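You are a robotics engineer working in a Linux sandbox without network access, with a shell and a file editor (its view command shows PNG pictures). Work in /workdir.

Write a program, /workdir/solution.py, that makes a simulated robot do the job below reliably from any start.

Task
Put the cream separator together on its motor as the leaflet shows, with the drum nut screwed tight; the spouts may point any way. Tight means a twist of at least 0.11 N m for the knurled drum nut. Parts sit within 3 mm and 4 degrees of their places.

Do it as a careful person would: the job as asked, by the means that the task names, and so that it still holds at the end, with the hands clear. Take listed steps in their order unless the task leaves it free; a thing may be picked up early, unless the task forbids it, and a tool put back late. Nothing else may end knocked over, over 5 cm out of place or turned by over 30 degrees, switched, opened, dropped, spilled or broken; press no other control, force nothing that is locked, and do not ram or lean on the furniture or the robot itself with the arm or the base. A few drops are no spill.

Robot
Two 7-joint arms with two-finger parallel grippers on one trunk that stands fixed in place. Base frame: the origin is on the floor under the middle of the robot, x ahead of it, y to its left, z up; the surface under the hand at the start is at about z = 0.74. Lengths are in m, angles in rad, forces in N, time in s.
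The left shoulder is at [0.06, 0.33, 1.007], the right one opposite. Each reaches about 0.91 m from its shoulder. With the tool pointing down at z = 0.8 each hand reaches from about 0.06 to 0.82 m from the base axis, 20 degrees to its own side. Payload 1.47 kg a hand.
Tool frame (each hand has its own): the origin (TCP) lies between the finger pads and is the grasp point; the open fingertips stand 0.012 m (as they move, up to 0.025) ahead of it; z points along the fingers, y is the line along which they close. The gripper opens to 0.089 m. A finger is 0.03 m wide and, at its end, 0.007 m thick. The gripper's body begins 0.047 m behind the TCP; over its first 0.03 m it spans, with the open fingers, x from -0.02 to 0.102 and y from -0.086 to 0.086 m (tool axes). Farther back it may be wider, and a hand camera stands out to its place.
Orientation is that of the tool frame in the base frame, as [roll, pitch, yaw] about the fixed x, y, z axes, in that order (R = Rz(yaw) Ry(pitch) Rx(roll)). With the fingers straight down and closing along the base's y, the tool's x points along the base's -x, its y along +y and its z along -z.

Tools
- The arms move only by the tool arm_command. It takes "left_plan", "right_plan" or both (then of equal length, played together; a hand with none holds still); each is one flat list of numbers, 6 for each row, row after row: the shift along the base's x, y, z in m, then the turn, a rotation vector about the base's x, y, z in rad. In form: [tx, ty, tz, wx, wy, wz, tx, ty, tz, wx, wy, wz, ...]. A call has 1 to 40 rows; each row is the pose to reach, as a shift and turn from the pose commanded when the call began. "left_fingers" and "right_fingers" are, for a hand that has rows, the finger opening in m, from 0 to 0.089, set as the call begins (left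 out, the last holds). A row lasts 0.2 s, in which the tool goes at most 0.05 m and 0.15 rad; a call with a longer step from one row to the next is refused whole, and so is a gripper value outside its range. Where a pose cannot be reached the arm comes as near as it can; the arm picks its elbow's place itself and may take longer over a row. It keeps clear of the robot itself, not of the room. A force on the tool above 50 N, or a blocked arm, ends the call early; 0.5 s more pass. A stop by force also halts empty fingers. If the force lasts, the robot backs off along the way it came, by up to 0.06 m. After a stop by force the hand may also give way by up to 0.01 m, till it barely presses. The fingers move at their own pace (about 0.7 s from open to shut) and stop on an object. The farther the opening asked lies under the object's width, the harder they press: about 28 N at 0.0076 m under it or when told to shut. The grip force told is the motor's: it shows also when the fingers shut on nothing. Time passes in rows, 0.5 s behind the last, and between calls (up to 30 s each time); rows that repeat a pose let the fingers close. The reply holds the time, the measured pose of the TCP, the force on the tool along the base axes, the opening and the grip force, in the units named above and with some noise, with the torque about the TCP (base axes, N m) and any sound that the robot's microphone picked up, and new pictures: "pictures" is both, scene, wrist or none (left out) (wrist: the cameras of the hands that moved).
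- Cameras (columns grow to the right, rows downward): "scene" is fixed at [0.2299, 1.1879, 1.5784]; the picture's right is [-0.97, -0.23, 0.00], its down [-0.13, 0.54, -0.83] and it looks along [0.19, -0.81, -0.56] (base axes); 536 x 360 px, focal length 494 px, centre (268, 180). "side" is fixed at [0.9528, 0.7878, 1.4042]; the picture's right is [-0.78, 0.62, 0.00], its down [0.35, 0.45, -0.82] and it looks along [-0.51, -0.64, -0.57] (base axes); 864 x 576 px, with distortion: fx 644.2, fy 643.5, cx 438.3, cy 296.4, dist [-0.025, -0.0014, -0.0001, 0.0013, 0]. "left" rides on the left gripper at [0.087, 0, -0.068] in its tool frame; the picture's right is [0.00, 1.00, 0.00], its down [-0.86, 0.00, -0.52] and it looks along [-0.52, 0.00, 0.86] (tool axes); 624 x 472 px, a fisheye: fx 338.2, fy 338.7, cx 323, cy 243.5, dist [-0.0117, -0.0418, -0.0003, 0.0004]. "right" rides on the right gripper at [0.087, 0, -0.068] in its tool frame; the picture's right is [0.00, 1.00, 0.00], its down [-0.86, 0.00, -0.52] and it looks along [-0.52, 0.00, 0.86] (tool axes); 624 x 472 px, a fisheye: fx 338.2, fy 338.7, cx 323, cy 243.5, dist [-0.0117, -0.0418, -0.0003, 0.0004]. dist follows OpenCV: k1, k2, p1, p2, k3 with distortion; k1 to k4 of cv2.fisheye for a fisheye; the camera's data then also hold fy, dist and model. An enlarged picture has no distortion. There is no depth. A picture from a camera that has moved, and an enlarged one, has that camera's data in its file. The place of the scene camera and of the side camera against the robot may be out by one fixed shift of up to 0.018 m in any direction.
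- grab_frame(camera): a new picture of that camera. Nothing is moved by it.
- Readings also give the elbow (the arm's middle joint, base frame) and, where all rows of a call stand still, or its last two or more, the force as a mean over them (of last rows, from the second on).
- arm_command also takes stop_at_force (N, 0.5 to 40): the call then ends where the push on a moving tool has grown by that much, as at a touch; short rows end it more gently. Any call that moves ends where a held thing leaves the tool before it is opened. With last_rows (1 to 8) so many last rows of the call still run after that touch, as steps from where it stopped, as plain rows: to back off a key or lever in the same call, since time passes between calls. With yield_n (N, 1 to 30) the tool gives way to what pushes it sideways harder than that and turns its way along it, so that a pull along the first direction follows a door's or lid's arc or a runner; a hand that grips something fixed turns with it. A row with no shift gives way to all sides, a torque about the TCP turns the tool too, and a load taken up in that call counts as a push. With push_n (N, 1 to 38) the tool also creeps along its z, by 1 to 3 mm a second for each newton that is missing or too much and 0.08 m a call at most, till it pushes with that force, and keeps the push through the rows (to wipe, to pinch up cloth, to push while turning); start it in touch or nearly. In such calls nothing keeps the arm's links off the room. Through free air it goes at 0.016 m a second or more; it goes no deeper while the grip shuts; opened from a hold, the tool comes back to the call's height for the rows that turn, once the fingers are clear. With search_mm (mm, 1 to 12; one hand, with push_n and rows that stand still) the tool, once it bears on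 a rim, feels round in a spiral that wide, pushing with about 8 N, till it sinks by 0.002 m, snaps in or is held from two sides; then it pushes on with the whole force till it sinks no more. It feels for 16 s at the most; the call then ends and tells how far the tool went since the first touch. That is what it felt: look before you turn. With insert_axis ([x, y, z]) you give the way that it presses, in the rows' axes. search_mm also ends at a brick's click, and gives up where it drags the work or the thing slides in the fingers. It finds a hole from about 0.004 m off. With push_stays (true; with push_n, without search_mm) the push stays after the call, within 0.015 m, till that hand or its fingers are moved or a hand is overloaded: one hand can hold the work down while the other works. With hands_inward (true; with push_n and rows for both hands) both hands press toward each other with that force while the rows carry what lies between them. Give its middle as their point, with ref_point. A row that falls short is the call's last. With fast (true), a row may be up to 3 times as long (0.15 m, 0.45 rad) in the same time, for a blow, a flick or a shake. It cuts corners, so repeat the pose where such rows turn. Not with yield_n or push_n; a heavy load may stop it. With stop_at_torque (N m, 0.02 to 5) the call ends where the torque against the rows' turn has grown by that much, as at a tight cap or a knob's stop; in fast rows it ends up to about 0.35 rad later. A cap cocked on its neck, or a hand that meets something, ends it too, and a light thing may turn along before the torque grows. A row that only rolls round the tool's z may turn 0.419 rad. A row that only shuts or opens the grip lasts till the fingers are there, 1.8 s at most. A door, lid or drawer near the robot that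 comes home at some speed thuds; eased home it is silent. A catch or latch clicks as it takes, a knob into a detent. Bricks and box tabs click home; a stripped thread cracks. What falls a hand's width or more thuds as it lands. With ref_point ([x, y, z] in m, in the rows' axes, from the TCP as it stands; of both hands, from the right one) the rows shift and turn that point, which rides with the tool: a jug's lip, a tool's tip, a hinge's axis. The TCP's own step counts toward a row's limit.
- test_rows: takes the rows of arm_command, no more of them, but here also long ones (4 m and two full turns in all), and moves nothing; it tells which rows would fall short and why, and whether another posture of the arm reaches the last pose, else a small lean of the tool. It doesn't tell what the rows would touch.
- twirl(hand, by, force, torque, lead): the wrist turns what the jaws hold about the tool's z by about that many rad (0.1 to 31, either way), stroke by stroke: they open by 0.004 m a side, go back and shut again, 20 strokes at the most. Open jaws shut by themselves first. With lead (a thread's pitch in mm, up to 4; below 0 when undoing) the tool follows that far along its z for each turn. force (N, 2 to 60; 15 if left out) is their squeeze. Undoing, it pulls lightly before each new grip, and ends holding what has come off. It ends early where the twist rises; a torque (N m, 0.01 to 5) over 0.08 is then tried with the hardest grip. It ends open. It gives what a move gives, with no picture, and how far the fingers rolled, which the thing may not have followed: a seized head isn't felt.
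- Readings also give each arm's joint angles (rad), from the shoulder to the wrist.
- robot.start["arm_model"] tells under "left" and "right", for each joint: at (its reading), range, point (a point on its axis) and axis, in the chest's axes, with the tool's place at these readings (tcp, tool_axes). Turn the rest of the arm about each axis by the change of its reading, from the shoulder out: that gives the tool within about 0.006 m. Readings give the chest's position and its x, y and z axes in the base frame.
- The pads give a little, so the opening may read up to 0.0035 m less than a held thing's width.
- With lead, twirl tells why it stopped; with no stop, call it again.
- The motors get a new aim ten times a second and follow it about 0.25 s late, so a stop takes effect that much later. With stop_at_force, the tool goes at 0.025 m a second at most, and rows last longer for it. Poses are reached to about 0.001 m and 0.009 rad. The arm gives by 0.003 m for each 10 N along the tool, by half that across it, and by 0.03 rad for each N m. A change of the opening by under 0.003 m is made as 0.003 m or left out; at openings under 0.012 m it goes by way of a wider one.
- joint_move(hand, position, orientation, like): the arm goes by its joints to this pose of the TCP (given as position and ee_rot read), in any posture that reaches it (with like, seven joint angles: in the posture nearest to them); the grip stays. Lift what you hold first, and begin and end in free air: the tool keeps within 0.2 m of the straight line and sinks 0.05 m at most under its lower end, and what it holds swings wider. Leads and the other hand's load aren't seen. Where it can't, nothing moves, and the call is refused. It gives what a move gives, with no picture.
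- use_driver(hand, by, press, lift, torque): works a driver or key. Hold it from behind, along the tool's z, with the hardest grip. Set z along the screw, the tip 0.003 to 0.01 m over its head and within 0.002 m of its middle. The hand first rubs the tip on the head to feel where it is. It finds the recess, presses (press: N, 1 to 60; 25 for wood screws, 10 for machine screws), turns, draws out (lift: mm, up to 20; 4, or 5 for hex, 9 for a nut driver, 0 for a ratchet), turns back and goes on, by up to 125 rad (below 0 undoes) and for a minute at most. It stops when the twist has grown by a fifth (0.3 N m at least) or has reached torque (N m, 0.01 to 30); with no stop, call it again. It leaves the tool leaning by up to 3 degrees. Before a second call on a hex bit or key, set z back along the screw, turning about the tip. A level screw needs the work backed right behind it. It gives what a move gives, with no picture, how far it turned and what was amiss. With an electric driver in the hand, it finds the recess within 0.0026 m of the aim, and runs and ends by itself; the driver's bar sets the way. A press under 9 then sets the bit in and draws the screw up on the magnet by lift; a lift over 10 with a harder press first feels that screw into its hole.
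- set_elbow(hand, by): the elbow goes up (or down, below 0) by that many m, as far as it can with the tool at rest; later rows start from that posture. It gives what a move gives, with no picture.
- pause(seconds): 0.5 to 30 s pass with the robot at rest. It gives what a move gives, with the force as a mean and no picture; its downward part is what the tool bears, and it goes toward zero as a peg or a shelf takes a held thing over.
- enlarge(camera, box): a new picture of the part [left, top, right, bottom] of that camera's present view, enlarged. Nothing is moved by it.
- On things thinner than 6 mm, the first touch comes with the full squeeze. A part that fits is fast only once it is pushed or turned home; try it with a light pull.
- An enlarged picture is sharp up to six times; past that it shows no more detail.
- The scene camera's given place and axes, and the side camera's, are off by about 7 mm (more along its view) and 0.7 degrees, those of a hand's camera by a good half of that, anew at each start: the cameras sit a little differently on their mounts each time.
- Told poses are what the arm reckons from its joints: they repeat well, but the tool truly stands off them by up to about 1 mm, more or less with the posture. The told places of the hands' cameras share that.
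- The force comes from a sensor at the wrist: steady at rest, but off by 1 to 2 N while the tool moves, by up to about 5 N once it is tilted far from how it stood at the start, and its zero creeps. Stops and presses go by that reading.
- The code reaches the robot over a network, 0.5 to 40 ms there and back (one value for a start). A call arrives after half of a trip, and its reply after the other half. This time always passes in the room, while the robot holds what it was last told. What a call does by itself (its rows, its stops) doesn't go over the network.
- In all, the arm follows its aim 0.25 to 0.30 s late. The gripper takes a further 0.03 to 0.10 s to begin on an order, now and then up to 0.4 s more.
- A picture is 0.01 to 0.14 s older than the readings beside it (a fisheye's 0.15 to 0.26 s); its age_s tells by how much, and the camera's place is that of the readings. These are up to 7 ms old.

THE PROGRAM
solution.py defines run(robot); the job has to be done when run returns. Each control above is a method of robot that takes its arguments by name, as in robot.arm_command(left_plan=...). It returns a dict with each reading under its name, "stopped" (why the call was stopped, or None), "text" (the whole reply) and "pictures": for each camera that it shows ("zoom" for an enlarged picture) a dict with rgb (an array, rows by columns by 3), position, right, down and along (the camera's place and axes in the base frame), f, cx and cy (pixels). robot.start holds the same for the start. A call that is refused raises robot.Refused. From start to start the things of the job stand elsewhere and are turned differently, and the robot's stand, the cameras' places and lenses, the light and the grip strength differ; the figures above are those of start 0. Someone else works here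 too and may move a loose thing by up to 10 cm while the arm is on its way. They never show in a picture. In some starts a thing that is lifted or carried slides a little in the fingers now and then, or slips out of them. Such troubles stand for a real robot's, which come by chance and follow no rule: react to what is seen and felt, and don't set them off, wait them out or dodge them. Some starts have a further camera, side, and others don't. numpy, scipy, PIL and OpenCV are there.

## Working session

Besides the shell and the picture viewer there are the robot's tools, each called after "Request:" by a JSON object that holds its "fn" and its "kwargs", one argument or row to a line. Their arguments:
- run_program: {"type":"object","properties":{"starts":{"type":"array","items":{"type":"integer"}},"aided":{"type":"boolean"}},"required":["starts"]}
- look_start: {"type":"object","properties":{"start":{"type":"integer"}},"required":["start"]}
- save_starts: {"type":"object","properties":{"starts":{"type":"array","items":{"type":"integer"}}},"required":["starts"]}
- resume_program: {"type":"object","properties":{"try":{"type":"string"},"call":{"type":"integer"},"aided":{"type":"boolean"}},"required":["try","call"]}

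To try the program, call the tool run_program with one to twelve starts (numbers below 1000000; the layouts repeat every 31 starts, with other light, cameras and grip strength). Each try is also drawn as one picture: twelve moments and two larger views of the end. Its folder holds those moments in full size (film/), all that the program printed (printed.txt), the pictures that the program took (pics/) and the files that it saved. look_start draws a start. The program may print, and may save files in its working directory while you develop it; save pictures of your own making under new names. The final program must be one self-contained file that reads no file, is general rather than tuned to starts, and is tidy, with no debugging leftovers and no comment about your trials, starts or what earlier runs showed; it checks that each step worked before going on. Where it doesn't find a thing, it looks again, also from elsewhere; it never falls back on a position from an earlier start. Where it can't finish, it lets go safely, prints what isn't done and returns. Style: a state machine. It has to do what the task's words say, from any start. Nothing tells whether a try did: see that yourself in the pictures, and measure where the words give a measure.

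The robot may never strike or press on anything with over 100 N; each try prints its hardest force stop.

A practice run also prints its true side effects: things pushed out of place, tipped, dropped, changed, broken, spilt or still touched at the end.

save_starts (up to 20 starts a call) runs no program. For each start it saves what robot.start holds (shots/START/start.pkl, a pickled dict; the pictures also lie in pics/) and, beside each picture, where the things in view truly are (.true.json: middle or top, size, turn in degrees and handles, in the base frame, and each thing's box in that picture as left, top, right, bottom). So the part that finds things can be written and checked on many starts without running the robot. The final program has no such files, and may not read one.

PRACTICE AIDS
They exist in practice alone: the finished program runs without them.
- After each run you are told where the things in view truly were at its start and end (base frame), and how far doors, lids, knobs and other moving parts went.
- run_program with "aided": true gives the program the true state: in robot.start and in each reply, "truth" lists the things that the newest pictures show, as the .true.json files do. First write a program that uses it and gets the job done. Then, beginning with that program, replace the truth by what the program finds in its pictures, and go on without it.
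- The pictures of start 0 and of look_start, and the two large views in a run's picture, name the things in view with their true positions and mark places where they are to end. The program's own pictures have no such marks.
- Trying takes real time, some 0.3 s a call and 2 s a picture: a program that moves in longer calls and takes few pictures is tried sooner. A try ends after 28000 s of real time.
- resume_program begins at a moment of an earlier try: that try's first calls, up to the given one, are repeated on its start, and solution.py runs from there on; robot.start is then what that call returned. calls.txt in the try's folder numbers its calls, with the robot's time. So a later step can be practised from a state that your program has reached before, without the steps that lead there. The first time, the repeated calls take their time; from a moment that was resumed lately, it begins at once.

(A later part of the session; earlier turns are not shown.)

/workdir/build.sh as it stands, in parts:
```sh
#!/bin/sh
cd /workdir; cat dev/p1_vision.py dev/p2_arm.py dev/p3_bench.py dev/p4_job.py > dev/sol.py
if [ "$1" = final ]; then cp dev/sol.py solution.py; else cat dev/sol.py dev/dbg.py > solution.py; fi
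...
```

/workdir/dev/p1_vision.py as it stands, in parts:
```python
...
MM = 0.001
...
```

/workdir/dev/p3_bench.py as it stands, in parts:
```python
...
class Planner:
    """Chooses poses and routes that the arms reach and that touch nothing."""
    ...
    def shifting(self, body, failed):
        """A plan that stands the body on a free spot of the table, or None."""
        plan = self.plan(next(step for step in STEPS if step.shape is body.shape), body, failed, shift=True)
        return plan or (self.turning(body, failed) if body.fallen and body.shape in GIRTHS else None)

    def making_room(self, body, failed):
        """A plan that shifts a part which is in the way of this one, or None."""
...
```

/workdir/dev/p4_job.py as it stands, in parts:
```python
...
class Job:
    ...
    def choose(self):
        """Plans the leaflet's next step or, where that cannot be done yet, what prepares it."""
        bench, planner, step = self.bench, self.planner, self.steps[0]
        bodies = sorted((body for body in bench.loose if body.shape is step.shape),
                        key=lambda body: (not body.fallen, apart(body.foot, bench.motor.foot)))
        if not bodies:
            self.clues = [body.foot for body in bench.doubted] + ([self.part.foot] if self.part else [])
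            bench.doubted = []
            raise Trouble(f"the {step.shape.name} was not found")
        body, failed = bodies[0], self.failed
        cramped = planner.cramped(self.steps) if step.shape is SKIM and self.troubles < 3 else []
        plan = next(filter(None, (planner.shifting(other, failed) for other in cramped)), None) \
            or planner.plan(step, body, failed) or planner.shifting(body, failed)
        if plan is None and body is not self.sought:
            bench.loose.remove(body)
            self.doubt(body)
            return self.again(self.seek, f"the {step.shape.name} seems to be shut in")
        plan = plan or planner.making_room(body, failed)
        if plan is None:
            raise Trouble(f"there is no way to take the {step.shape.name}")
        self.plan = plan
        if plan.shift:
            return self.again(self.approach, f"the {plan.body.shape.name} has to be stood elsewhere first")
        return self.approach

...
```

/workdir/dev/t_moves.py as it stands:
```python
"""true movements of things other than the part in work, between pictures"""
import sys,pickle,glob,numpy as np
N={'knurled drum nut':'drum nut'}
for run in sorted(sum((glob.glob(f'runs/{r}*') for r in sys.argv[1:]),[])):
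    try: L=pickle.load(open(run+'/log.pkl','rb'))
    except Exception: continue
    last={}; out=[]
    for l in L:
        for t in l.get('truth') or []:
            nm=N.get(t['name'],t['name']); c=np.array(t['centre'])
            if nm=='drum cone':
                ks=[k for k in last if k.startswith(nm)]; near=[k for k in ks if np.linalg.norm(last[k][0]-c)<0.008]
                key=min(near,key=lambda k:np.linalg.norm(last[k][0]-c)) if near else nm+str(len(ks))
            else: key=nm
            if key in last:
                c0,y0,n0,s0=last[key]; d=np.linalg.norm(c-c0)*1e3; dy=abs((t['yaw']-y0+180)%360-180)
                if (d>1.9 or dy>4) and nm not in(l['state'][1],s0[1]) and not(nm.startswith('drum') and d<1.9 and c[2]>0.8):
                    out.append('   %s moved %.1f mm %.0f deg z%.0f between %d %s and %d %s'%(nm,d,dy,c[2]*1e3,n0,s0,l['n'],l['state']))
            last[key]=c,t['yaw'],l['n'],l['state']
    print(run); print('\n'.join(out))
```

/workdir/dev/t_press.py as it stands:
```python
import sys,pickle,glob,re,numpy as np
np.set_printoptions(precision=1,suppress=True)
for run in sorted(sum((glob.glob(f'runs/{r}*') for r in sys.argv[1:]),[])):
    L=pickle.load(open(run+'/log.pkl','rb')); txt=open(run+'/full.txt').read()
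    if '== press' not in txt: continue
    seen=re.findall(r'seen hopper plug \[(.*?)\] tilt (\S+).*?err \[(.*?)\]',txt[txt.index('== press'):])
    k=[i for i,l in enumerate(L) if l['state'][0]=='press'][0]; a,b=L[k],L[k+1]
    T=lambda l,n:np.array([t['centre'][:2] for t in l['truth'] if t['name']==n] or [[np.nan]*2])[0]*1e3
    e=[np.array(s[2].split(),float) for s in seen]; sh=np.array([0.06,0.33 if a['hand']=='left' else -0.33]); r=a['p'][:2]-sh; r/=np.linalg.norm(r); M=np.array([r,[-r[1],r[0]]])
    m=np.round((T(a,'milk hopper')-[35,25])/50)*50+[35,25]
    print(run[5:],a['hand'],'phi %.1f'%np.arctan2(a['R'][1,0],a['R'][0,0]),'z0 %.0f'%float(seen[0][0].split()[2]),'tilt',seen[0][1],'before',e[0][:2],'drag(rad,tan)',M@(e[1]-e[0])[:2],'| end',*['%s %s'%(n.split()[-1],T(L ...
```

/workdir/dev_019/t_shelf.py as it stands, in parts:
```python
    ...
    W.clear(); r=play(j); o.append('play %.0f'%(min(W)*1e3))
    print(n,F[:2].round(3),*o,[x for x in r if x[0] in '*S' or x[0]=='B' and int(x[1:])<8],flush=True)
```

```bash
cd /workdir && python3 - <<'EOF'
p='dev/p4_job.py'; s=open(p).read()
s=s.replace('''        plan = plan or planner.making_room(body, failed)
''','''        plan = plan or planner.making_room(body, failed) \\
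            or Planner(self.arms, bench, least_room=-4 * MM).shifting(body, failed)
''')
open(p,'w').write(s)
p='dev/t_shelf.py'; s=open(p).read()
s=s.replace("[x for x in r if x[0] in '*S' or x[0]=='B' and int(x[1:])<8]","[x for x in r if x[0] in '*S' or x[0]=='B' and int(x[1:])<8 or x[-1]==')' and int(x[:-1].split('(')[-1])<9]")
open(p,'w').write(s)
EOF
./build.sh; export OMP_NUM_THREADS=1; (python3 dev/t_shelf.py $(seq 0 2 30) > /tmp/s0.txt & python3 dev/t_shelf.py $(seq 1 2 29) > /tmp/s1.txt; wait); cat /tmp/s0.txt /tmp/s1.txt | sort -n | sed 's/elbow-wall [0-9>]* //'
```

```text
0 [0.585 0.025] 54>61(min 54) park 41 cal 10 48 sv 4 43 sv 4 44 sv 4 46 play 43 []
1 [ 0.585 -0.025] 46>77(min 46) park 49 cal 10 82 sv 4 77 sv 4 74 sv 4 79 play 73 []
2 [ 0.585 -0.025] 63>80(min 63) park 50 cal 10 82 sv 4 77 sv 4 75 sv 4 79 play 78 []
3 [0.585 0.125] 43>44(min 43) park 35 cal 10 26 sv 4 23 sv 4 26 sv 4 24 play 26 []
4 [0.535 0.075] 30>72(min 30) park 48 cal 10 44 sv 4 29 sv 4 35 sv 4 41 play 43 []
5 [ 0.585 -0.025] 48>93(min 48) park 53 cal 10 82 sv 4 77 sv 4 74 sv 4 79 play 78 []
6 [0.585 0.025] 63>70(min 63) park 43 cal 10 48 sv 4 43 sv 4 44 sv 4 47 play 44 []
7 [0.585 0.125] 44>45(min 44) park 34 cal 10 27 sv 4 23 sv 4 26 sv 4 24 play 26 []
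8 [0.585 0.125] 2>43(min 2) park 35 cal 10 27 sv 4 23 sv 4 26 sv 4 25 play 26 []
9 [0.485 0.025] 96>97(min 96) park 62 cal 10 57 sv 4 53 sv 4 54 sv 4 53 play 53 ['SHIFT hopper plug r0.15/1.9 -> [ 0.05 -0.16]']
10 [0.585 0.025] 57>55(min 55) park 40 cal 10 48 sv 4 43 sv 4 44 sv 4 47 play 38 []
11 [ 0.585 -0.075] 57>118(min 57) park 72 cal 10 119 sv 4 117 sv 4 109 sv 4 115 play 118 []
12 [0.535 0.025] 75>75(min 75) park 47 cal 10 55 sv 4 45 sv 4 51 sv 4 51 play 48 []
13 [0.535 0.075] 45>49(min 45) park 46 cal 10 44 sv 4 29 sv 4 35 sv 4 41 play 32 []
14 [0.635 0.075] 26>44(min 26) park 36 cal 10 18 sv 4 21 sv 4 23 sv 4 19 play 15 []
15 [0.585 0.025] 50>63(min 50) park 41 cal 10 48 sv 4 43 sv 4 44 sv 4 47 play 38 []
16 [0.635 0.075] -10>41(min -10) park 34 cal 10 19 sv 4 21 sv 4 23 sv 4 19 play 14 []
17 [ 0.585 -0.075] 47>88(min 47) park 67 cal 10 119 sv 4 117 sv 4 109 sv 4 115 play 109 []
18 [0.485 0.125] 63>70(min 63) park 50 cal 10 49 sv 4 55 sv 4 51 sv 4 50 play 49 []
19 [0.535 0.025] 64>64(min 64) park 50 cal 10 55 sv 4 45 sv 4 51 sv 4 51 play 53 []
20 [ 0.535 -0.025] 76>76(min 76) park 61 cal 10 81 sv 4 81 sv 4 79 sv 4 74 play 71 []
21 [0.535 0.075] 51>54(min 51) park 46 cal 10 44 sv 4 29 sv 4 35 sv 4 41 play 32 []
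22 [0.485 0.025] 105>107(min 105) park 64 cal 10 57 sv 4 53 sv 4 54 sv 4 53 play 56 ['SHIFT float l0/4.0 -> [0.09 0.2 ]']
23 [ 0.535 -0.075] 42>92(min 42) park 82 cal 10 118 sv 4 125 sv 4 116 sv 4 108 play 103 []
24 [0.435 0.075] 98>100(min 98) park 64 cal 10 61 sv 4 65 sv 4 63 sv 4 61 play 61 []
25 [0.535 0.125] 38>45(min 38) park 44 cal 10 43 sv 4 32 sv 4 35 sv 4 41 play 31 []
26 [0.585 0.075] 11>60(min 11) park 44 cal 10 29 sv 4 23 sv 4 27 sv 4 26 play 17 []
27 [0.535 0.125] 42>45(min 42) park 44 cal 10 43 sv 4 33 sv 4 35 sv 4 41 play 30 []
28 [ 0.585 -0.075] 54>73(min 54) park 73 cal 10 119 sv 4 117 sv 4 109 sv 4 115 play 115 []
29 [0.535 0.025] 86>88(min 86) park 47 cal 10 54 sv 4 45 sv 4 51 sv 4 51 play 48 []
30 [0.535 0.075] 32>47(min 32) park 47 cal 10 44 sv 4 30 sv 4 35 sv 4 41 play 32 []
```

Request:
{"fn": "run_program", "kwargs": {
  "starts": [91,92,63,64,66,67,68,69,71,76],
  "aided": true
}}

```text
start 91: the program ran to its end; ended at 654 s after 398 calls; force stops 0; side effects: none; picture: runs/021_start91/film.png
truly, at the start (base frame, m): drum base middle [0.361, 0.071, 0.778], turned -70.0 degrees; drum cone middle [0.642, 0.148, 0.752], turned -135.0 degrees; drum cone middle [0.383, 0.374, 0.752], turned 9.0 degrees; drum cone middle [0.378, 0.166, 0.752], turned -179.0 degrees; drum hood middle [0.483, 0.179, 0.768], turned 142.0 degrees; skim milk spout middle [0.564, 0.361, 0.756], turned -16.0 degrees; cream spout middle [0.42, -0.155, 0.756], turned 55.0 degrees; float chamber middle [0.43, -0.406, 0.757], turned -114.0 degrees; float middle [0.722, 0.005, 0.746], turned 126.0 degrees; milk hopper middle [0.69, -0.39, 0.769], turned -108.0 degrees; hopper plug middle [0.723, 0.087, 0.772], turned -125.0 degrees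; knurled drum nut middle [0.725, 0.297, 0.746], turned -164.0 degrees; round block middle [0.635, -0.13, 0.75], turned -90.0 degrees
truly, at the end (base frame, m): drum base middle [0.535, 0.026, 0.842], turned -67.0 degrees; drum cone middle [0.536, 0.026, 0.826], turned -139.0 degrees; drum cone middle [0.536, 0.026, 0.846], turned -2.0 degrees; drum cone middle [0.536, 0.026, 0.836], turned 170.0 degrees; drum hood middle [0.536, 0.026, 0.84], turned 140.0 degrees; skim milk spout middle [0.547, -0.007, 0.842], turned -70.0 degrees; cream spout middle [0.551, 0.043, 0.868], turned 50.0 degrees; float chamber middle [0.535, 0.026, 0.895], turned -101.0 degrees; float middle [0.534, 0.026, 0.894], turned 118.0 degrees; milk hopper middle [0.535, 0.025, 0.935], turned -100.0 degrees; hopper plug middle [0.536, 0.025, 0.948], turned -120.0 degrees; knurled drum nut middle [0.535, 0.026, 0.875], turned -155.0 degrees; round block middle [0.635, -0.13, 0.75], turned -90.0 degrees
END t 654 cpu 55 mem 310

start 92: the program ran to its end; ended at 671 s after 401 calls; force stops 0; side effects: none; picture: runs/021_start92/film.png
truly, at the start (base frame, m): drum base middle [0.699, 0.025, 0.778], turned 26.0 degrees; drum cone middle [0.506, 0.221, 0.752], turned 173.0 degrees; drum cone middle [0.41, 0.149, 0.752], turned -6.0 degrees; drum cone middle [0.429, 0.398, 0.752], turned 28.0 degrees; drum hood middle [0.682, 0.209, 0.768], turned -153.0 degrees; skim milk spout middle [0.689, 0.442, 0.756], turned 115.0 degrees; cream spout middle [0.457, -0.08, 0.756], turned 107.0 degrees; float chamber middle [0.424, -0.311, 0.757], turned -42.0 degrees; float middle [0.738, -0.097, 0.746], turned -53.0 degrees; milk hopper middle [0.633, -0.276, 0.769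], turned 173.0 degrees; hopper plug middle [0.338, 0.032, 0.772], turned 36.0 degrees; knurled drum nut middle [0.423, 0.306, 0.746], turned 118.0 degrees; round block middle [0.635, -0.08, 0.75], turned -90.0 degrees
truly, at the end (base frame, m): drum base middle [0.535, 0.075, 0.842], turned -1.0 degrees; drum cone middle [0.536, 0.076, 0.836], turned 149.0 degrees; drum cone middle [0.536, 0.076, 0.826], turned 1.0 degrees; drum cone middle [0.536, 0.075, 0.846], turned -3.0 degrees; drum hood middle [0.536, 0.076, 0.84], turned 179.0 degrees; skim milk spout middle [0.522, 0.107, 0.842], turned 114.0 degrees; cream spout middle [0.539, 0.099, 0.868], turned 84.0 degrees; float chamber middle [0.536, 0.076, 0.895], turned -39.0 degrees; float middle [0.535, 0.076, 0.894], turned -50.0 degrees; milk hopper middle [0.536, 0.075, 0.935], turned 173.0 degrees; hopper plug middle [0.537, 0.075, 0.948], turned 38.0 degrees; knurled drum nut middle [0.535, 0.075, 0.875], turned 99.0 degrees; round block middle [0.635, -0.08, 0.75], turned -90.0 degrees
END t 671 cpu 50 mem 283

start 63: the program ran to its end; ended at 806 s after 502 calls; force stops 0; side effects: none; picture: runs/021_start63/film.png
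truly, at the start (base frame, m): drum base middle [0.443, 0.094, 0.778], turned -78.0 degrees; drum cone middle [0.479, 0.2, 0.752], turned -176.0 degrees; drum cone middle [0.386, 0.374, 0.752], turned 33.0 degrees; drum cone middle [0.572, 0.289, 0.752], turned 100.0 degrees; drum hood middle [0.611, 0.11, 0.768], turned -175.0 degrees; skim milk spout middle [0.702, 0.293, 0.756], turned -83.0 degrees; cream spout middle [0.423, -0.16, 0.756], turned -92.0 degrees; float chamber middle [0.607, -0.347, 0.757], turned -11.0 degrees; float middle [0.554, -0.18, 0.746], turned -125.0 degrees; milk hopper middle [0.801, -0.318, 0.769], turned -159.0 degrees; hopper plug middle [0.732, 0.054, 0.772], turned -178.0 degrees; knurled drum nut middle [0.465, 0.315, 0.746], turned -91.0 degrees; round block middle [0.685, -0.18, 0.75], turned -90.0 degrees
truly, at the end (base frame, m): drum base middle [0.585, -0.025, 0.842], turned -142.0 degrees; drum cone middle [0.586, -0.026, 0.826], turned 165.0 degrees; drum cone middle [0.585, -0.026, 0.846], turned 6.0 degrees; drum cone middle [0.585, -0.026, 0.836], turned 86.0 degrees; drum hood middle [0.586, -0.026, 0.84], turned -169.0 degrees; skim milk spout middle [0.614, -0.042, 0.842], turned -30.0 degrees; cream spout middle [0.562, -0.026, 0.868], turned -176.0 degrees; float chamber middle [0.584, -0.025, 0.895], turned -13.0 degrees; milk hopper middle [0.585, -0.024, 0.935], turned -149.0 degrees; hopper plug middle [0.586, -0.024, 0.948], turned 171.0 degrees; knurled drum nut middle [0.585, -0.025, 0.875], turned -139.0 degrees; round block middle [0.685, -0.18, 0.75], turned -90.0 degrees
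carry: the drum base has left the fingers
   [187 joint_move stopped: stopped (left hand): the held thing left the tool; the commanded pose is now the measured one]
carry: stopped (left hand): the held thing left the tool; the commanded pose is now the measured one
   [235 arm_command stopped: stopped in row 5 (left hand): the held thing left the tool; the commanded pose is now the measured one]
grip: stopped in row 5 (left hand): the held thing left the tool; the commanded pose is now the measured one
END t 806 cpu 109 mem 312

start 64: the program ran to its end; ended at 694 s after 427 calls; force stops 0; side effects: none; picture: runs/021_start64/film.png
truly, at the start (base frame, m): drum base middle [0.769, 0.091, 0.778], turned -65.0 degrees; drum cone middle [0.555, 0.246, 0.752], turned 179.0 degrees; drum cone middle [0.44, 0.35, 0.752], turned 20.0 degrees; drum cone middle [0.445, 0.116, 0.752], turned 3.0 degrees; drum hood middle [0.655, 0.098, 0.768], turned -100.0 degrees; skim milk spout middle [0.753, 0.25, 0.756], turned 28.0 degrees; cream spout middle [0.442, -0.172, 0.756], turned 80.0 degrees; float chamber middle [0.481, -0.423, 0.757], turned 2.0 degrees; float middle [0.413, 0.021, 0.746], turned -93.0 degrees; milk hopper middle [0.672, -0.38, 0.769], turned -24.0 degrees; hopper plug middle [0.758, -0.062, 0.772], turned 123.0 degrees; knurled drum nut middle [0.577, 0.33, 0.746], turned 110.0 degrees; round block middle [0.685, -0.18, 0.75], turned -90.0 degrees
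truly, at the end (base frame, m): drum base middle [0.585, -0.025, 0.842], turned -75.0 degrees; drum cone middle [0.586, -0.026, 0.836], turned 163.0 degrees; drum cone middle [0.586, -0.025, 0.846], turned 6.0 degrees; drum cone middle [0.586, -0.026, 0.826], turned -11.0 degrees; drum hood middle [0.586, -0.026, 0.84], turned -113.0 degrees; skim milk spout middle [0.612, -0.005, 0.842], turned 38.0 degrees; cream spout middle [0.593, -0.003, 0.868], turned 72.0 degrees; float chamber middle [0.585, -0.025, 0.895], turned 11.0 degrees; float middle [0.584, -0.025, 0.894], turned -84.0 degrees; milk hopper middle [0.585, -0.024, 0.935], turned -23.0 degrees; hopper plug middle [0.586, -0.024, 0.949], turned 115.0 degrees; knurled drum nut middle [0.585, -0.025, 0.875], turned 104.0 degrees; round block middle [0.685, -0.18, 0.75], turned -90.0 degrees
grip: the fingers met something on the way down to the skim milk spout
END t 694 cpu 64 mem 282

start 66: the program ran to its end; ended at 690 s after 422 calls; force stops 0; side effects: none; picture: runs/021_start66/film.png
truly, at the start (base frame, m): drum base middle [0.466, 0.21, 0.778], turned 107.0 degrees; drum cone middle [0.487, 0.431, 0.752], turned 176.0 degrees; drum cone middle [0.364, 0.329, 0.752], turned -102.0 degrees; drum cone middle [0.379, 0.023, 0.752], turned 117.0 degrees; drum hood middle [0.725, 0.143, 0.768], turned 145.0 degrees; skim milk spout middle [0.669, 0.371, 0.756], turned -150.0 degrees; cream spout middle [0.355, -0.111, 0.756], turned -168.0 degrees; float chamber middle [0.419, -0.3, 0.757], turned -29.0 degrees; float middle [0.581, 0.216, 0.746], turned 169.0 degrees; milk hopper middle [0.6, -0.233, 0.769], turned -9.0 degrees; hopper plug middle [0.646, -0.012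, 0.772], turned 166.0 degrees; knurled drum nut middle [0.317, 0.406, 0.746], turned 105.0 degrees; round block middle [0.635, -0.08, 0.75], turned -90.0 degrees
truly, at the end (base frame, m): drum base middle [0.536, 0.075, 0.842], turned 99.0 degrees; drum cone middle [0.536, 0.075, 0.846], turned 156.0 degrees; drum cone middle [0.536, 0.075, 0.836], turned -108.0 degrees; drum cone middle [0.536, 0.075, 0.826], turned 102.0 degrees; drum hood middle [0.536, 0.075, 0.84], turned 117.0 degrees; skim milk spout middle [0.501, 0.076, 0.842], turned 178.0 degrees; cream spout middle [0.516, 0.061, 0.868], turned -146.0 degrees; float chamber middle [0.534, 0.074, 0.895], turned -28.0 degrees; float middle [0.533, 0.074, 0.894], turned 67.0 degrees; milk hopper middle [0.535, 0.075, 0.935], turned -13.0 degrees; hopper plug middle [0.535, 0.074, 0.948], turned 161.0 degrees; knurled drum nut middle [0.536, 0.075, 0.875], turned 91.0 degrees; round block middle [0.635, -0.08, 0.75], turned -90.0 degrees
END t 690 cpu 53 mem 299

start 67: the program ran to its end; ended at 733 s after 440 calls; force stops 0; side effects: none; picture: runs/021_start67/film.png
truly, at the start (base frame, m): drum base middle [0.529, 0.164, 0.778], turned -129.0 degrees; drum cone middle [0.753, 0.127, 0.752], turned -124.0 degrees; drum cone middle [0.426, -0.017, 0.752], turned -71.0 degrees; drum cone middle [0.401, 0.17, 0.752], turned -166.0 degrees; drum hood middle [0.765, 0.02, 0.768], turned 69.0 degrees; skim milk spout middle [0.614, 0.371, 0.756], turned -67.0 degrees; cream spout middle [0.476, -0.166, 0.756], turned -175.0 degrees; float chamber middle [0.45, -0.374, 0.757], turned -102.0 degrees; float middle [0.737, -0.102, 0.746], turned -65.0 degrees; milk hopper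 middle [0.649, -0.335, 0.769], turned -180.0 degrees; hopper plug middle [0.779, -0.202, 0.772], turned 101.0 degrees; knurled drum nut middle [0.427, 0.249, 0.746], turned -72.0 degrees; round block middle [0.685, -0.18, 0.75], turned -90.0 degrees
truly, at the end (base frame, m): drum base middle [0.585, -0.025, 0.842], turned -146.0 degrees; drum cone middle [0.585, -0.025, 0.836], turned -142.0 degrees; drum cone middle [0.586, -0.026, 0.826], turned -105.0 degrees; drum cone middle [0.585, -0.025, 0.846], turned 167.0 degrees; drum hood middle [0.586, -0.026, 0.84], turned 42.0 degrees; skim milk spout middle [0.552, -0.016, 0.842], turned 164.0 degrees; cream spout middle [0.562, -0.032, 0.868], turned -164.0 degrees; float chamber middle [0.585, -0.025, 0.895], turned -100.0 degrees; float middle [0.585, -0.025, 0.894], turned -54.0 degrees; milk hopper middle [0.585, -0.025, 0.935], turned 177.0 degrees; hopper plug middle [0.586, -0.024, 0.948], turned 103.0 degrees; knurled drum nut middle [0.585, -0.025, 0.875], turned -89.0 degrees; round block middle [0.685, -0.18, 0.75], turned -90.0 degrees
grip: the drum cone is no longer between the fingers
   [280 arm_command stopped: stopped in row 5 (right hand): the held thing left the tool; the commanded pose is now the measured one]
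grip: stopped in row 5 (right hand): the held thing left the tool; the commanded pose is now the measured one
END t 733 cpu 84 mem 318

start 68: the program ran to its end; ended at 722 s after 431 calls; force stops 0; side effects: none; picture: runs/021_start68/film.png
truly, at the start (base frame, m): drum base middle [0.42, 0.229, 0.778], turned -71.0 degrees; drum cone middle [0.444, -0.007, 0.752], turned 62.0 degrees; drum cone middle [0.505, 0.338, 0.752], turned 95.0 degrees; drum cone middle [0.597, 0.322, 0.752], turned -45.0 degrees; drum hood middle [0.598, 0.169, 0.768], turned -87.0 degrees; skim milk spout middle [0.756, 0.363, 0.756], turned 115.0 degrees; cream spout middle [0.491, -0.174, 0.756], turned -73.0 degrees; float chamber middle [0.507, -0.446, 0.757], turned 53.0 degrees; float middle [0.703, 0.138, 0.746], turned -167.0 degrees; milk hopper middle [0.741, -0.354, 0.769], turned 95.0 degrees; hopper plug middle [0.69, -0.055, 0.772], turned 130.0 degrees; knurled drum nut middle [0.463, 0.12, 0.746], turned -112.0 degrees; round block middle [0.685, -0.13, 0.75], turned -90.0 degrees
truly, at the end (base frame, m): drum base middle [0.586, 0.025, 0.842], turned -84.0 degrees; drum cone middle [0.586, 0.026, 0.826], turned 39.0 degrees; drum cone middle [0.586, 0.026, 0.846], turned 83.0 degrees; drum cone middle [0.586, 0.026, 0.836], turned -84.0 degrees; drum hood middle [0.586, 0.026, 0.84], turned -96.0 degrees; skim milk spout middle [0.568, 0.054, 0.842], turned 120.0 degrees; cream spout middle [0.576, 0.003, 0.868], turned -114.0 degrees; float chamber middle [0.585, 0.025, 0.895], turned 67.0 degrees; float middle [0.584, 0.025, 0.894], turned 177.0 degrees; milk hopper middle [0.585, 0.024, 0.935], turned 96.0 degrees; hopper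 plug middle [0.586, 0.024, 0.948], turned 123.0 degrees; knurled drum nut middle [0.586, 0.025, 0.875], turned -143.0 degrees; round block middle [0.685, -0.13, 0.75], turned -90.0 degrees
grip: the drum cone is no longer between the fingers
END t 722 cpu 71 mem 290

start 69: the program ran to its end; ended at 707 s after 424 calls; force stops 0; side effects: none; picture: runs/021_start69/film.png
truly, at the start (base frame, m): drum base middle [0.421, 0.098, 0.778], turned -73.0 degrees; drum cone middle [0.525, 0.449, 0.752], turned 108.0 degrees; drum cone middle [0.513, 0.622, 0.752], turned 118.0 degrees; drum cone middle [0.602, 0.285, 0.752], turned 153.0 degrees; drum hood middle [0.764, 0.215, 0.768], turned 87.0 degrees; skim milk spout middle [0.702, 0.499, 0.756], turned 51.0 degrees; cream spout middle [0.452, -0.105, 0.756], turned -106.0 degrees; float chamber middle [0.54, -0.318, 0.757], turned 148.0 degrees; float middle [0.61, -0.032, 0.746], turned -101.0 degrees; milk hopper middle [0.724, -0.176, 0.769], turned -4.0 degrees; hopper plug middle [0.48, 0.19, 0.772], turned -16.0 degrees; knurled drum nut middle [0.414, 0.197, 0.746], turned 142.0 degrees; round block middle [0.685, -0.03, 0.75], turned -90.0 degrees
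truly, at the end (base frame, m): drum base middle [0.586, 0.125, 0.842], turned -81.0 degrees; drum cone middle [0.586, 0.125, 0.836], turned 87.0 degrees; drum cone middle [0.586, 0.125, 0.846], turned 80.0 degrees; drum cone middle [0.586, 0.126, 0.826], turned 42.0 degrees; drum hood middle [0.586, 0.126, 0.84], turned 57.0 degrees; skim milk spout middle [0.606, 0.152, 0.842], turned 51.0 degrees; cream spout middle [0.565, 0.114, 0.868], turned -149.0 degrees; float chamber middle [0.585, 0.126, 0.895], turned 170.0 degrees; float middle [0.585, 0.126, 0.894], turned -140.0 degrees; milk hopper middle [0.586, 0.125, 0.935], turned 6.0 degrees; hopper plug middle [0.586, 0.125, 0.948], turned -88.0 degrees; knurled drum nut middle [0.586, 0.125, 0.875], turned 113.0 degrees
grip: the drum cone is no longer between the fingers
END t 707 cpu 75 mem 288

start 71: the program ran to its end; ended at 711 s after 445 calls; force stops 0; side effects: none; picture: runs/021_start71/film.png
truly, at the start (base frame, m): drum base middle [0.335, 0.08, 0.778], turned -38.0 degrees; drum cone middle [0.337, 0.283, 0.752], turned 23.0 degrees; drum cone middle [0.425, 0.417, 0.752], turned -144.0 degrees; drum cone middle [0.629, 0.09, 0.752], turned -93.0 degrees; drum hood middle [0.455, 0.228, 0.768], turned -54.0 degrees; skim milk spout middle [0.592, 0.407, 0.756], turned 61.0 degrees; cream spout middle [0.284, -0.157, 0.756], turned -126.0 degrees; float chamber middle [0.343, -0.439, 0.757], turned 179.0 degrees; float middle [0.466, -0.125, 0.746], turned -93.0 degrees; milk hopper middle [0.53, -0.268, 0.769], turned -108.0 degrees; hopper plug middle [0.547, 0.101, 0.772], turned 83.0 degrees; knurled drum nut middle [0.622, 0.206, 0.746], turned -7.0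 degrees; round block middle [0.585, -0.13, 0.75], turned -90.0 degrees; separator leaflet middle [0.805, 0.057, 0.873], turned -96.0 degrees
truly, at the end (base frame, m): drum base middle [0.485, 0.025, 0.842], turned -37.0 degrees; drum cone middle [0.486, 0.026, 0.836], turned 10.0 degrees; drum cone middle [0.486, 0.025, 0.846], turned -165.0 degrees; drum cone middle [0.485, 0.026, 0.826], turned -96.0 degrees; drum hood middle [0.486, 0.026, 0.84], turned -61.0 degrees; skim milk spout middle [0.505, 0.052, 0.842], turned 54.0 degrees; cream spout middle [0.463, 0.017, 0.868], turned -159.0 degrees; float chamber middle [0.486, 0.026, 0.895], turned -172.0 degrees; float middle [0.484, 0.027, 0.894], turned -81.0 degrees; milk hopper middle [0.486, 0.025, 0.935], turned -110.0 degrees; hopper plug middle [0.486, 0.025, 0.948], turned 98.0 degrees; knurled drum nut middle [0.485, 0.025, 0.875], turned -12.0 degrees; round block middle [0.585, -0.13, 0.75], turned -90.0 degrees
the hopper plug has to be stood elsewhere first
END t 712 cpu 54 mem 285

start 76: the program ran to its end; ended at 757 s after 491 calls; force stops 0; side effects: none; picture: runs/021_start76/film.png
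truly, at the start (base frame, m): drum base middle [0.541, 0.529, 0.778], turned -110.0 degrees; drum cone middle [0.81, 0.137, 0.752], turned -6.0 degrees; drum cone middle [0.474, 0.395, 0.752], turned -88.0 degrees; drum cone middle [0.746, 0.237, 0.752], turned 19.0 degrees; drum hood middle [0.805, 0.007, 0.768], turned -77.0 degrees; skim milk spout middle [0.757, 0.37, 0.756], turned -177.0 degrees; cream spout middle [0.484, -0.024, 0.756], turned 114.0 degrees; float chamber middle [0.483, -0.225, 0.757], turned -165.0 degrees; float middle [0.628, -0.099, 0.746], turned -122.0 degrees; milk hopper middle [0.683, -0.26, 0.769], turned 109.0 degrees; hopper plug middle [0.542, 0.142, 0.772], turned -58.0 degrees; knurled drum nut middle [0.654, 0.483, 0.746], turned -99.0 degrees
truly, at the end (base frame, m): drum base middle [0.636, 0.075, 0.842], turned -145.0 degrees; drum cone middle [0.636, 0.075, 0.826], turned -40.0 degrees; drum cone middle [0.635, 0.075, 0.846], turned -110.0 degrees; drum cone middle [0.636, 0.076, 0.836], turned -3.0 degrees; drum hood middle [0.636, 0.075, 0.84], turned -99.0 degrees; skim milk spout middle [0.647, 0.107, 0.842], turned 68.0 degrees; cream spout middle [0.656, 0.086, 0.868], turned 27.0 degrees; float chamber middle [0.634, 0.075, 0.895], turned -156.0 degrees; float middle [0.634, 0.076, 0.894], turned -120.0 degrees; milk hopper middle [0.634, 0.075, 0.935], turned 154.0 degrees; hopper plug middle [0.634, 0.075, 0.949], turned -33.0 degrees; knurled drum nut middle [0.636, 0.075, 0.875], turned -120.0 degrees
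   [395 arm_command stopped: stopped in row 5 (right hand): the held thing left the tool; the commanded pose is now the measured one]
grip: stopped in row 5 (right hand): the held thing left the tool; the commanded pose is now the measured one
END t 757 cpu 66 mem 292
```

```bash
cd /workdir; ls; ls runs | tail -5; wc -l dev/p*.py solution.py; cat build.sh
```

```text
build.sh
dev
dev_014
dev_016
dev_019
mont.py
pics
runs
shots
solution.py
start0
tl.py
021_start69
021_start71
021_start76
021_start91
021_start92
   641 dev/p1_vision.py
   241 dev/p2_arm.py
   552 dev/p3_bench.py
   561 dev/p4_job.py
  2064 solution.py
  4059 total
#!/bin/sh
cd /workdir; cat dev/p1_vision.py dev/p2_arm.py dev/p3_bench.py dev/p4_job.py > dev/sol.py
if [ "$1" = final ]; then cp dev/sol.py solution.py; else cat dev/sol.py dev/dbg.py > solution.py; fi
python3 -c "import solution"
```

```bash
cd /workdir; export OMP_NUM_THREADS=1; python3 dev/t_moves.py 021 2>&1 | tail -40; python3 dev/t_press.py 021 2>&1 | tail -30
```

```text
runs/021_start63
   milk hopper moved 2.0 mm 0 deg z935 between 495 ('centre', 'hopper plug') and 501 ('check', 'hopper plug')
runs/021_start64
   milk hopper moved 2.0 mm 0 deg z935 between 390 ('press', 'hopper plug') and 415 ('check', 'hopper plug')
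   milk hopper moved 3.0 mm 0 deg z935 between 420 ('centre', 'hopper plug') and 426 ('check', 'hopper plug')
runs/021_start66
   milk hopper moved 2.0 mm 0 deg z935 between 383 ('press', 'hopper plug') and 410 ('check', 'hopper plug')
runs/021_start67
   drum hood moved 2.2 mm 18 deg z840 between 211 ('seat', 'drum nut') and 245 ('check', 'drum nut')
runs/021_start68

runs/021_start69

runs/021_start71

runs/021_start76

runs/021_start91

runs/021_start92
   drum cone moved 2.2 mm 27 deg z826 between 191 ('seat', 'drum nut') and 224 ('check', 'drum nut')
021_start63 right phi 0.5 z0 928 tilt 0.4 before [-0.3 -1.4] drag(rad,tan) [0.  0.1] | end chamber [-1.  0.] float [-1.  0.] hopper [0. 1.] plug [1. 1.]
021_start64 right phi 0.5 z0 928 tilt 0.6 before [ 0.2 -1.4] drag(rad,tan) [-0.5 -0.8] | end chamber [0. 0.] float [-1.  0.] hopper [0. 1.] plug [1. 1.]
021_start66 left phi -0.5 z0 928 tilt 0.3 before [ 0.3 -0.6] drag(rad,tan) [-0.4 -1.3] | end chamber [-1. -1.] float [-2. -1.] hopper [0. 0.] plug [ 0. -1.]
021_start67 right phi 0.5 z0 928 tilt 0.1 before [-0.2 -0.3] drag(rad,tan) [ 0.2 -0.1] | end chamber [0. 0.] float [0. 0.] hopper [0. 0.] plug [1. 1.]
021_start68 left phi -0.5 z0 928 tilt 0.6 before [-0.3 -1.3] drag(rad,tan) [-0.1  0.5] | end chamber [0. 0.] float [-1.  0.] hopper [ 0. -1.] plug [ 1. -1.]
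021_start69 left phi -0.4 z0 928 tilt 0.6 before [0.3 1.1] drag(rad,tan) [ 0.8 -0.6] | end chamber [0. 1.] float [0. 1.] hopper [1. 0.] plug [1. 0.]
021_start71 left phi -0.6 z0 927 tilt 0.3 before [0.1 0. ] drag(rad,tan) [0.2 0.3] | end chamber [1. 1.] float [-1.  2.] hopper [1. 0.] plug [1. 0.]
021_start76 left phi -0.4 z0 928 tilt 0.7 before [-1.9  0.6] drag(rad,tan) [ 0.9 -0.1] | end chamber [-1.  0.] float [-1.  1.] hopper [-1.  0.] plug [-1.  0.]
021_start91 left phi -0.6 z0 923 tilt 0.2 before [-0.   0.4] drag(rad,tan) [0.2 0.1] | end chamber [0. 1.] float [-1.  1.] hopper [0. 0.] plug [1. 0.]
021_start92 left phi -0.5 z0 928 tilt 0.1 before [ 0.7 -0.2] drag(rad,tan) [0.1 0.5] | end chamber [1. 1.] float [0. 1.] hopper [1. 0.] plug [2. 0.]
```

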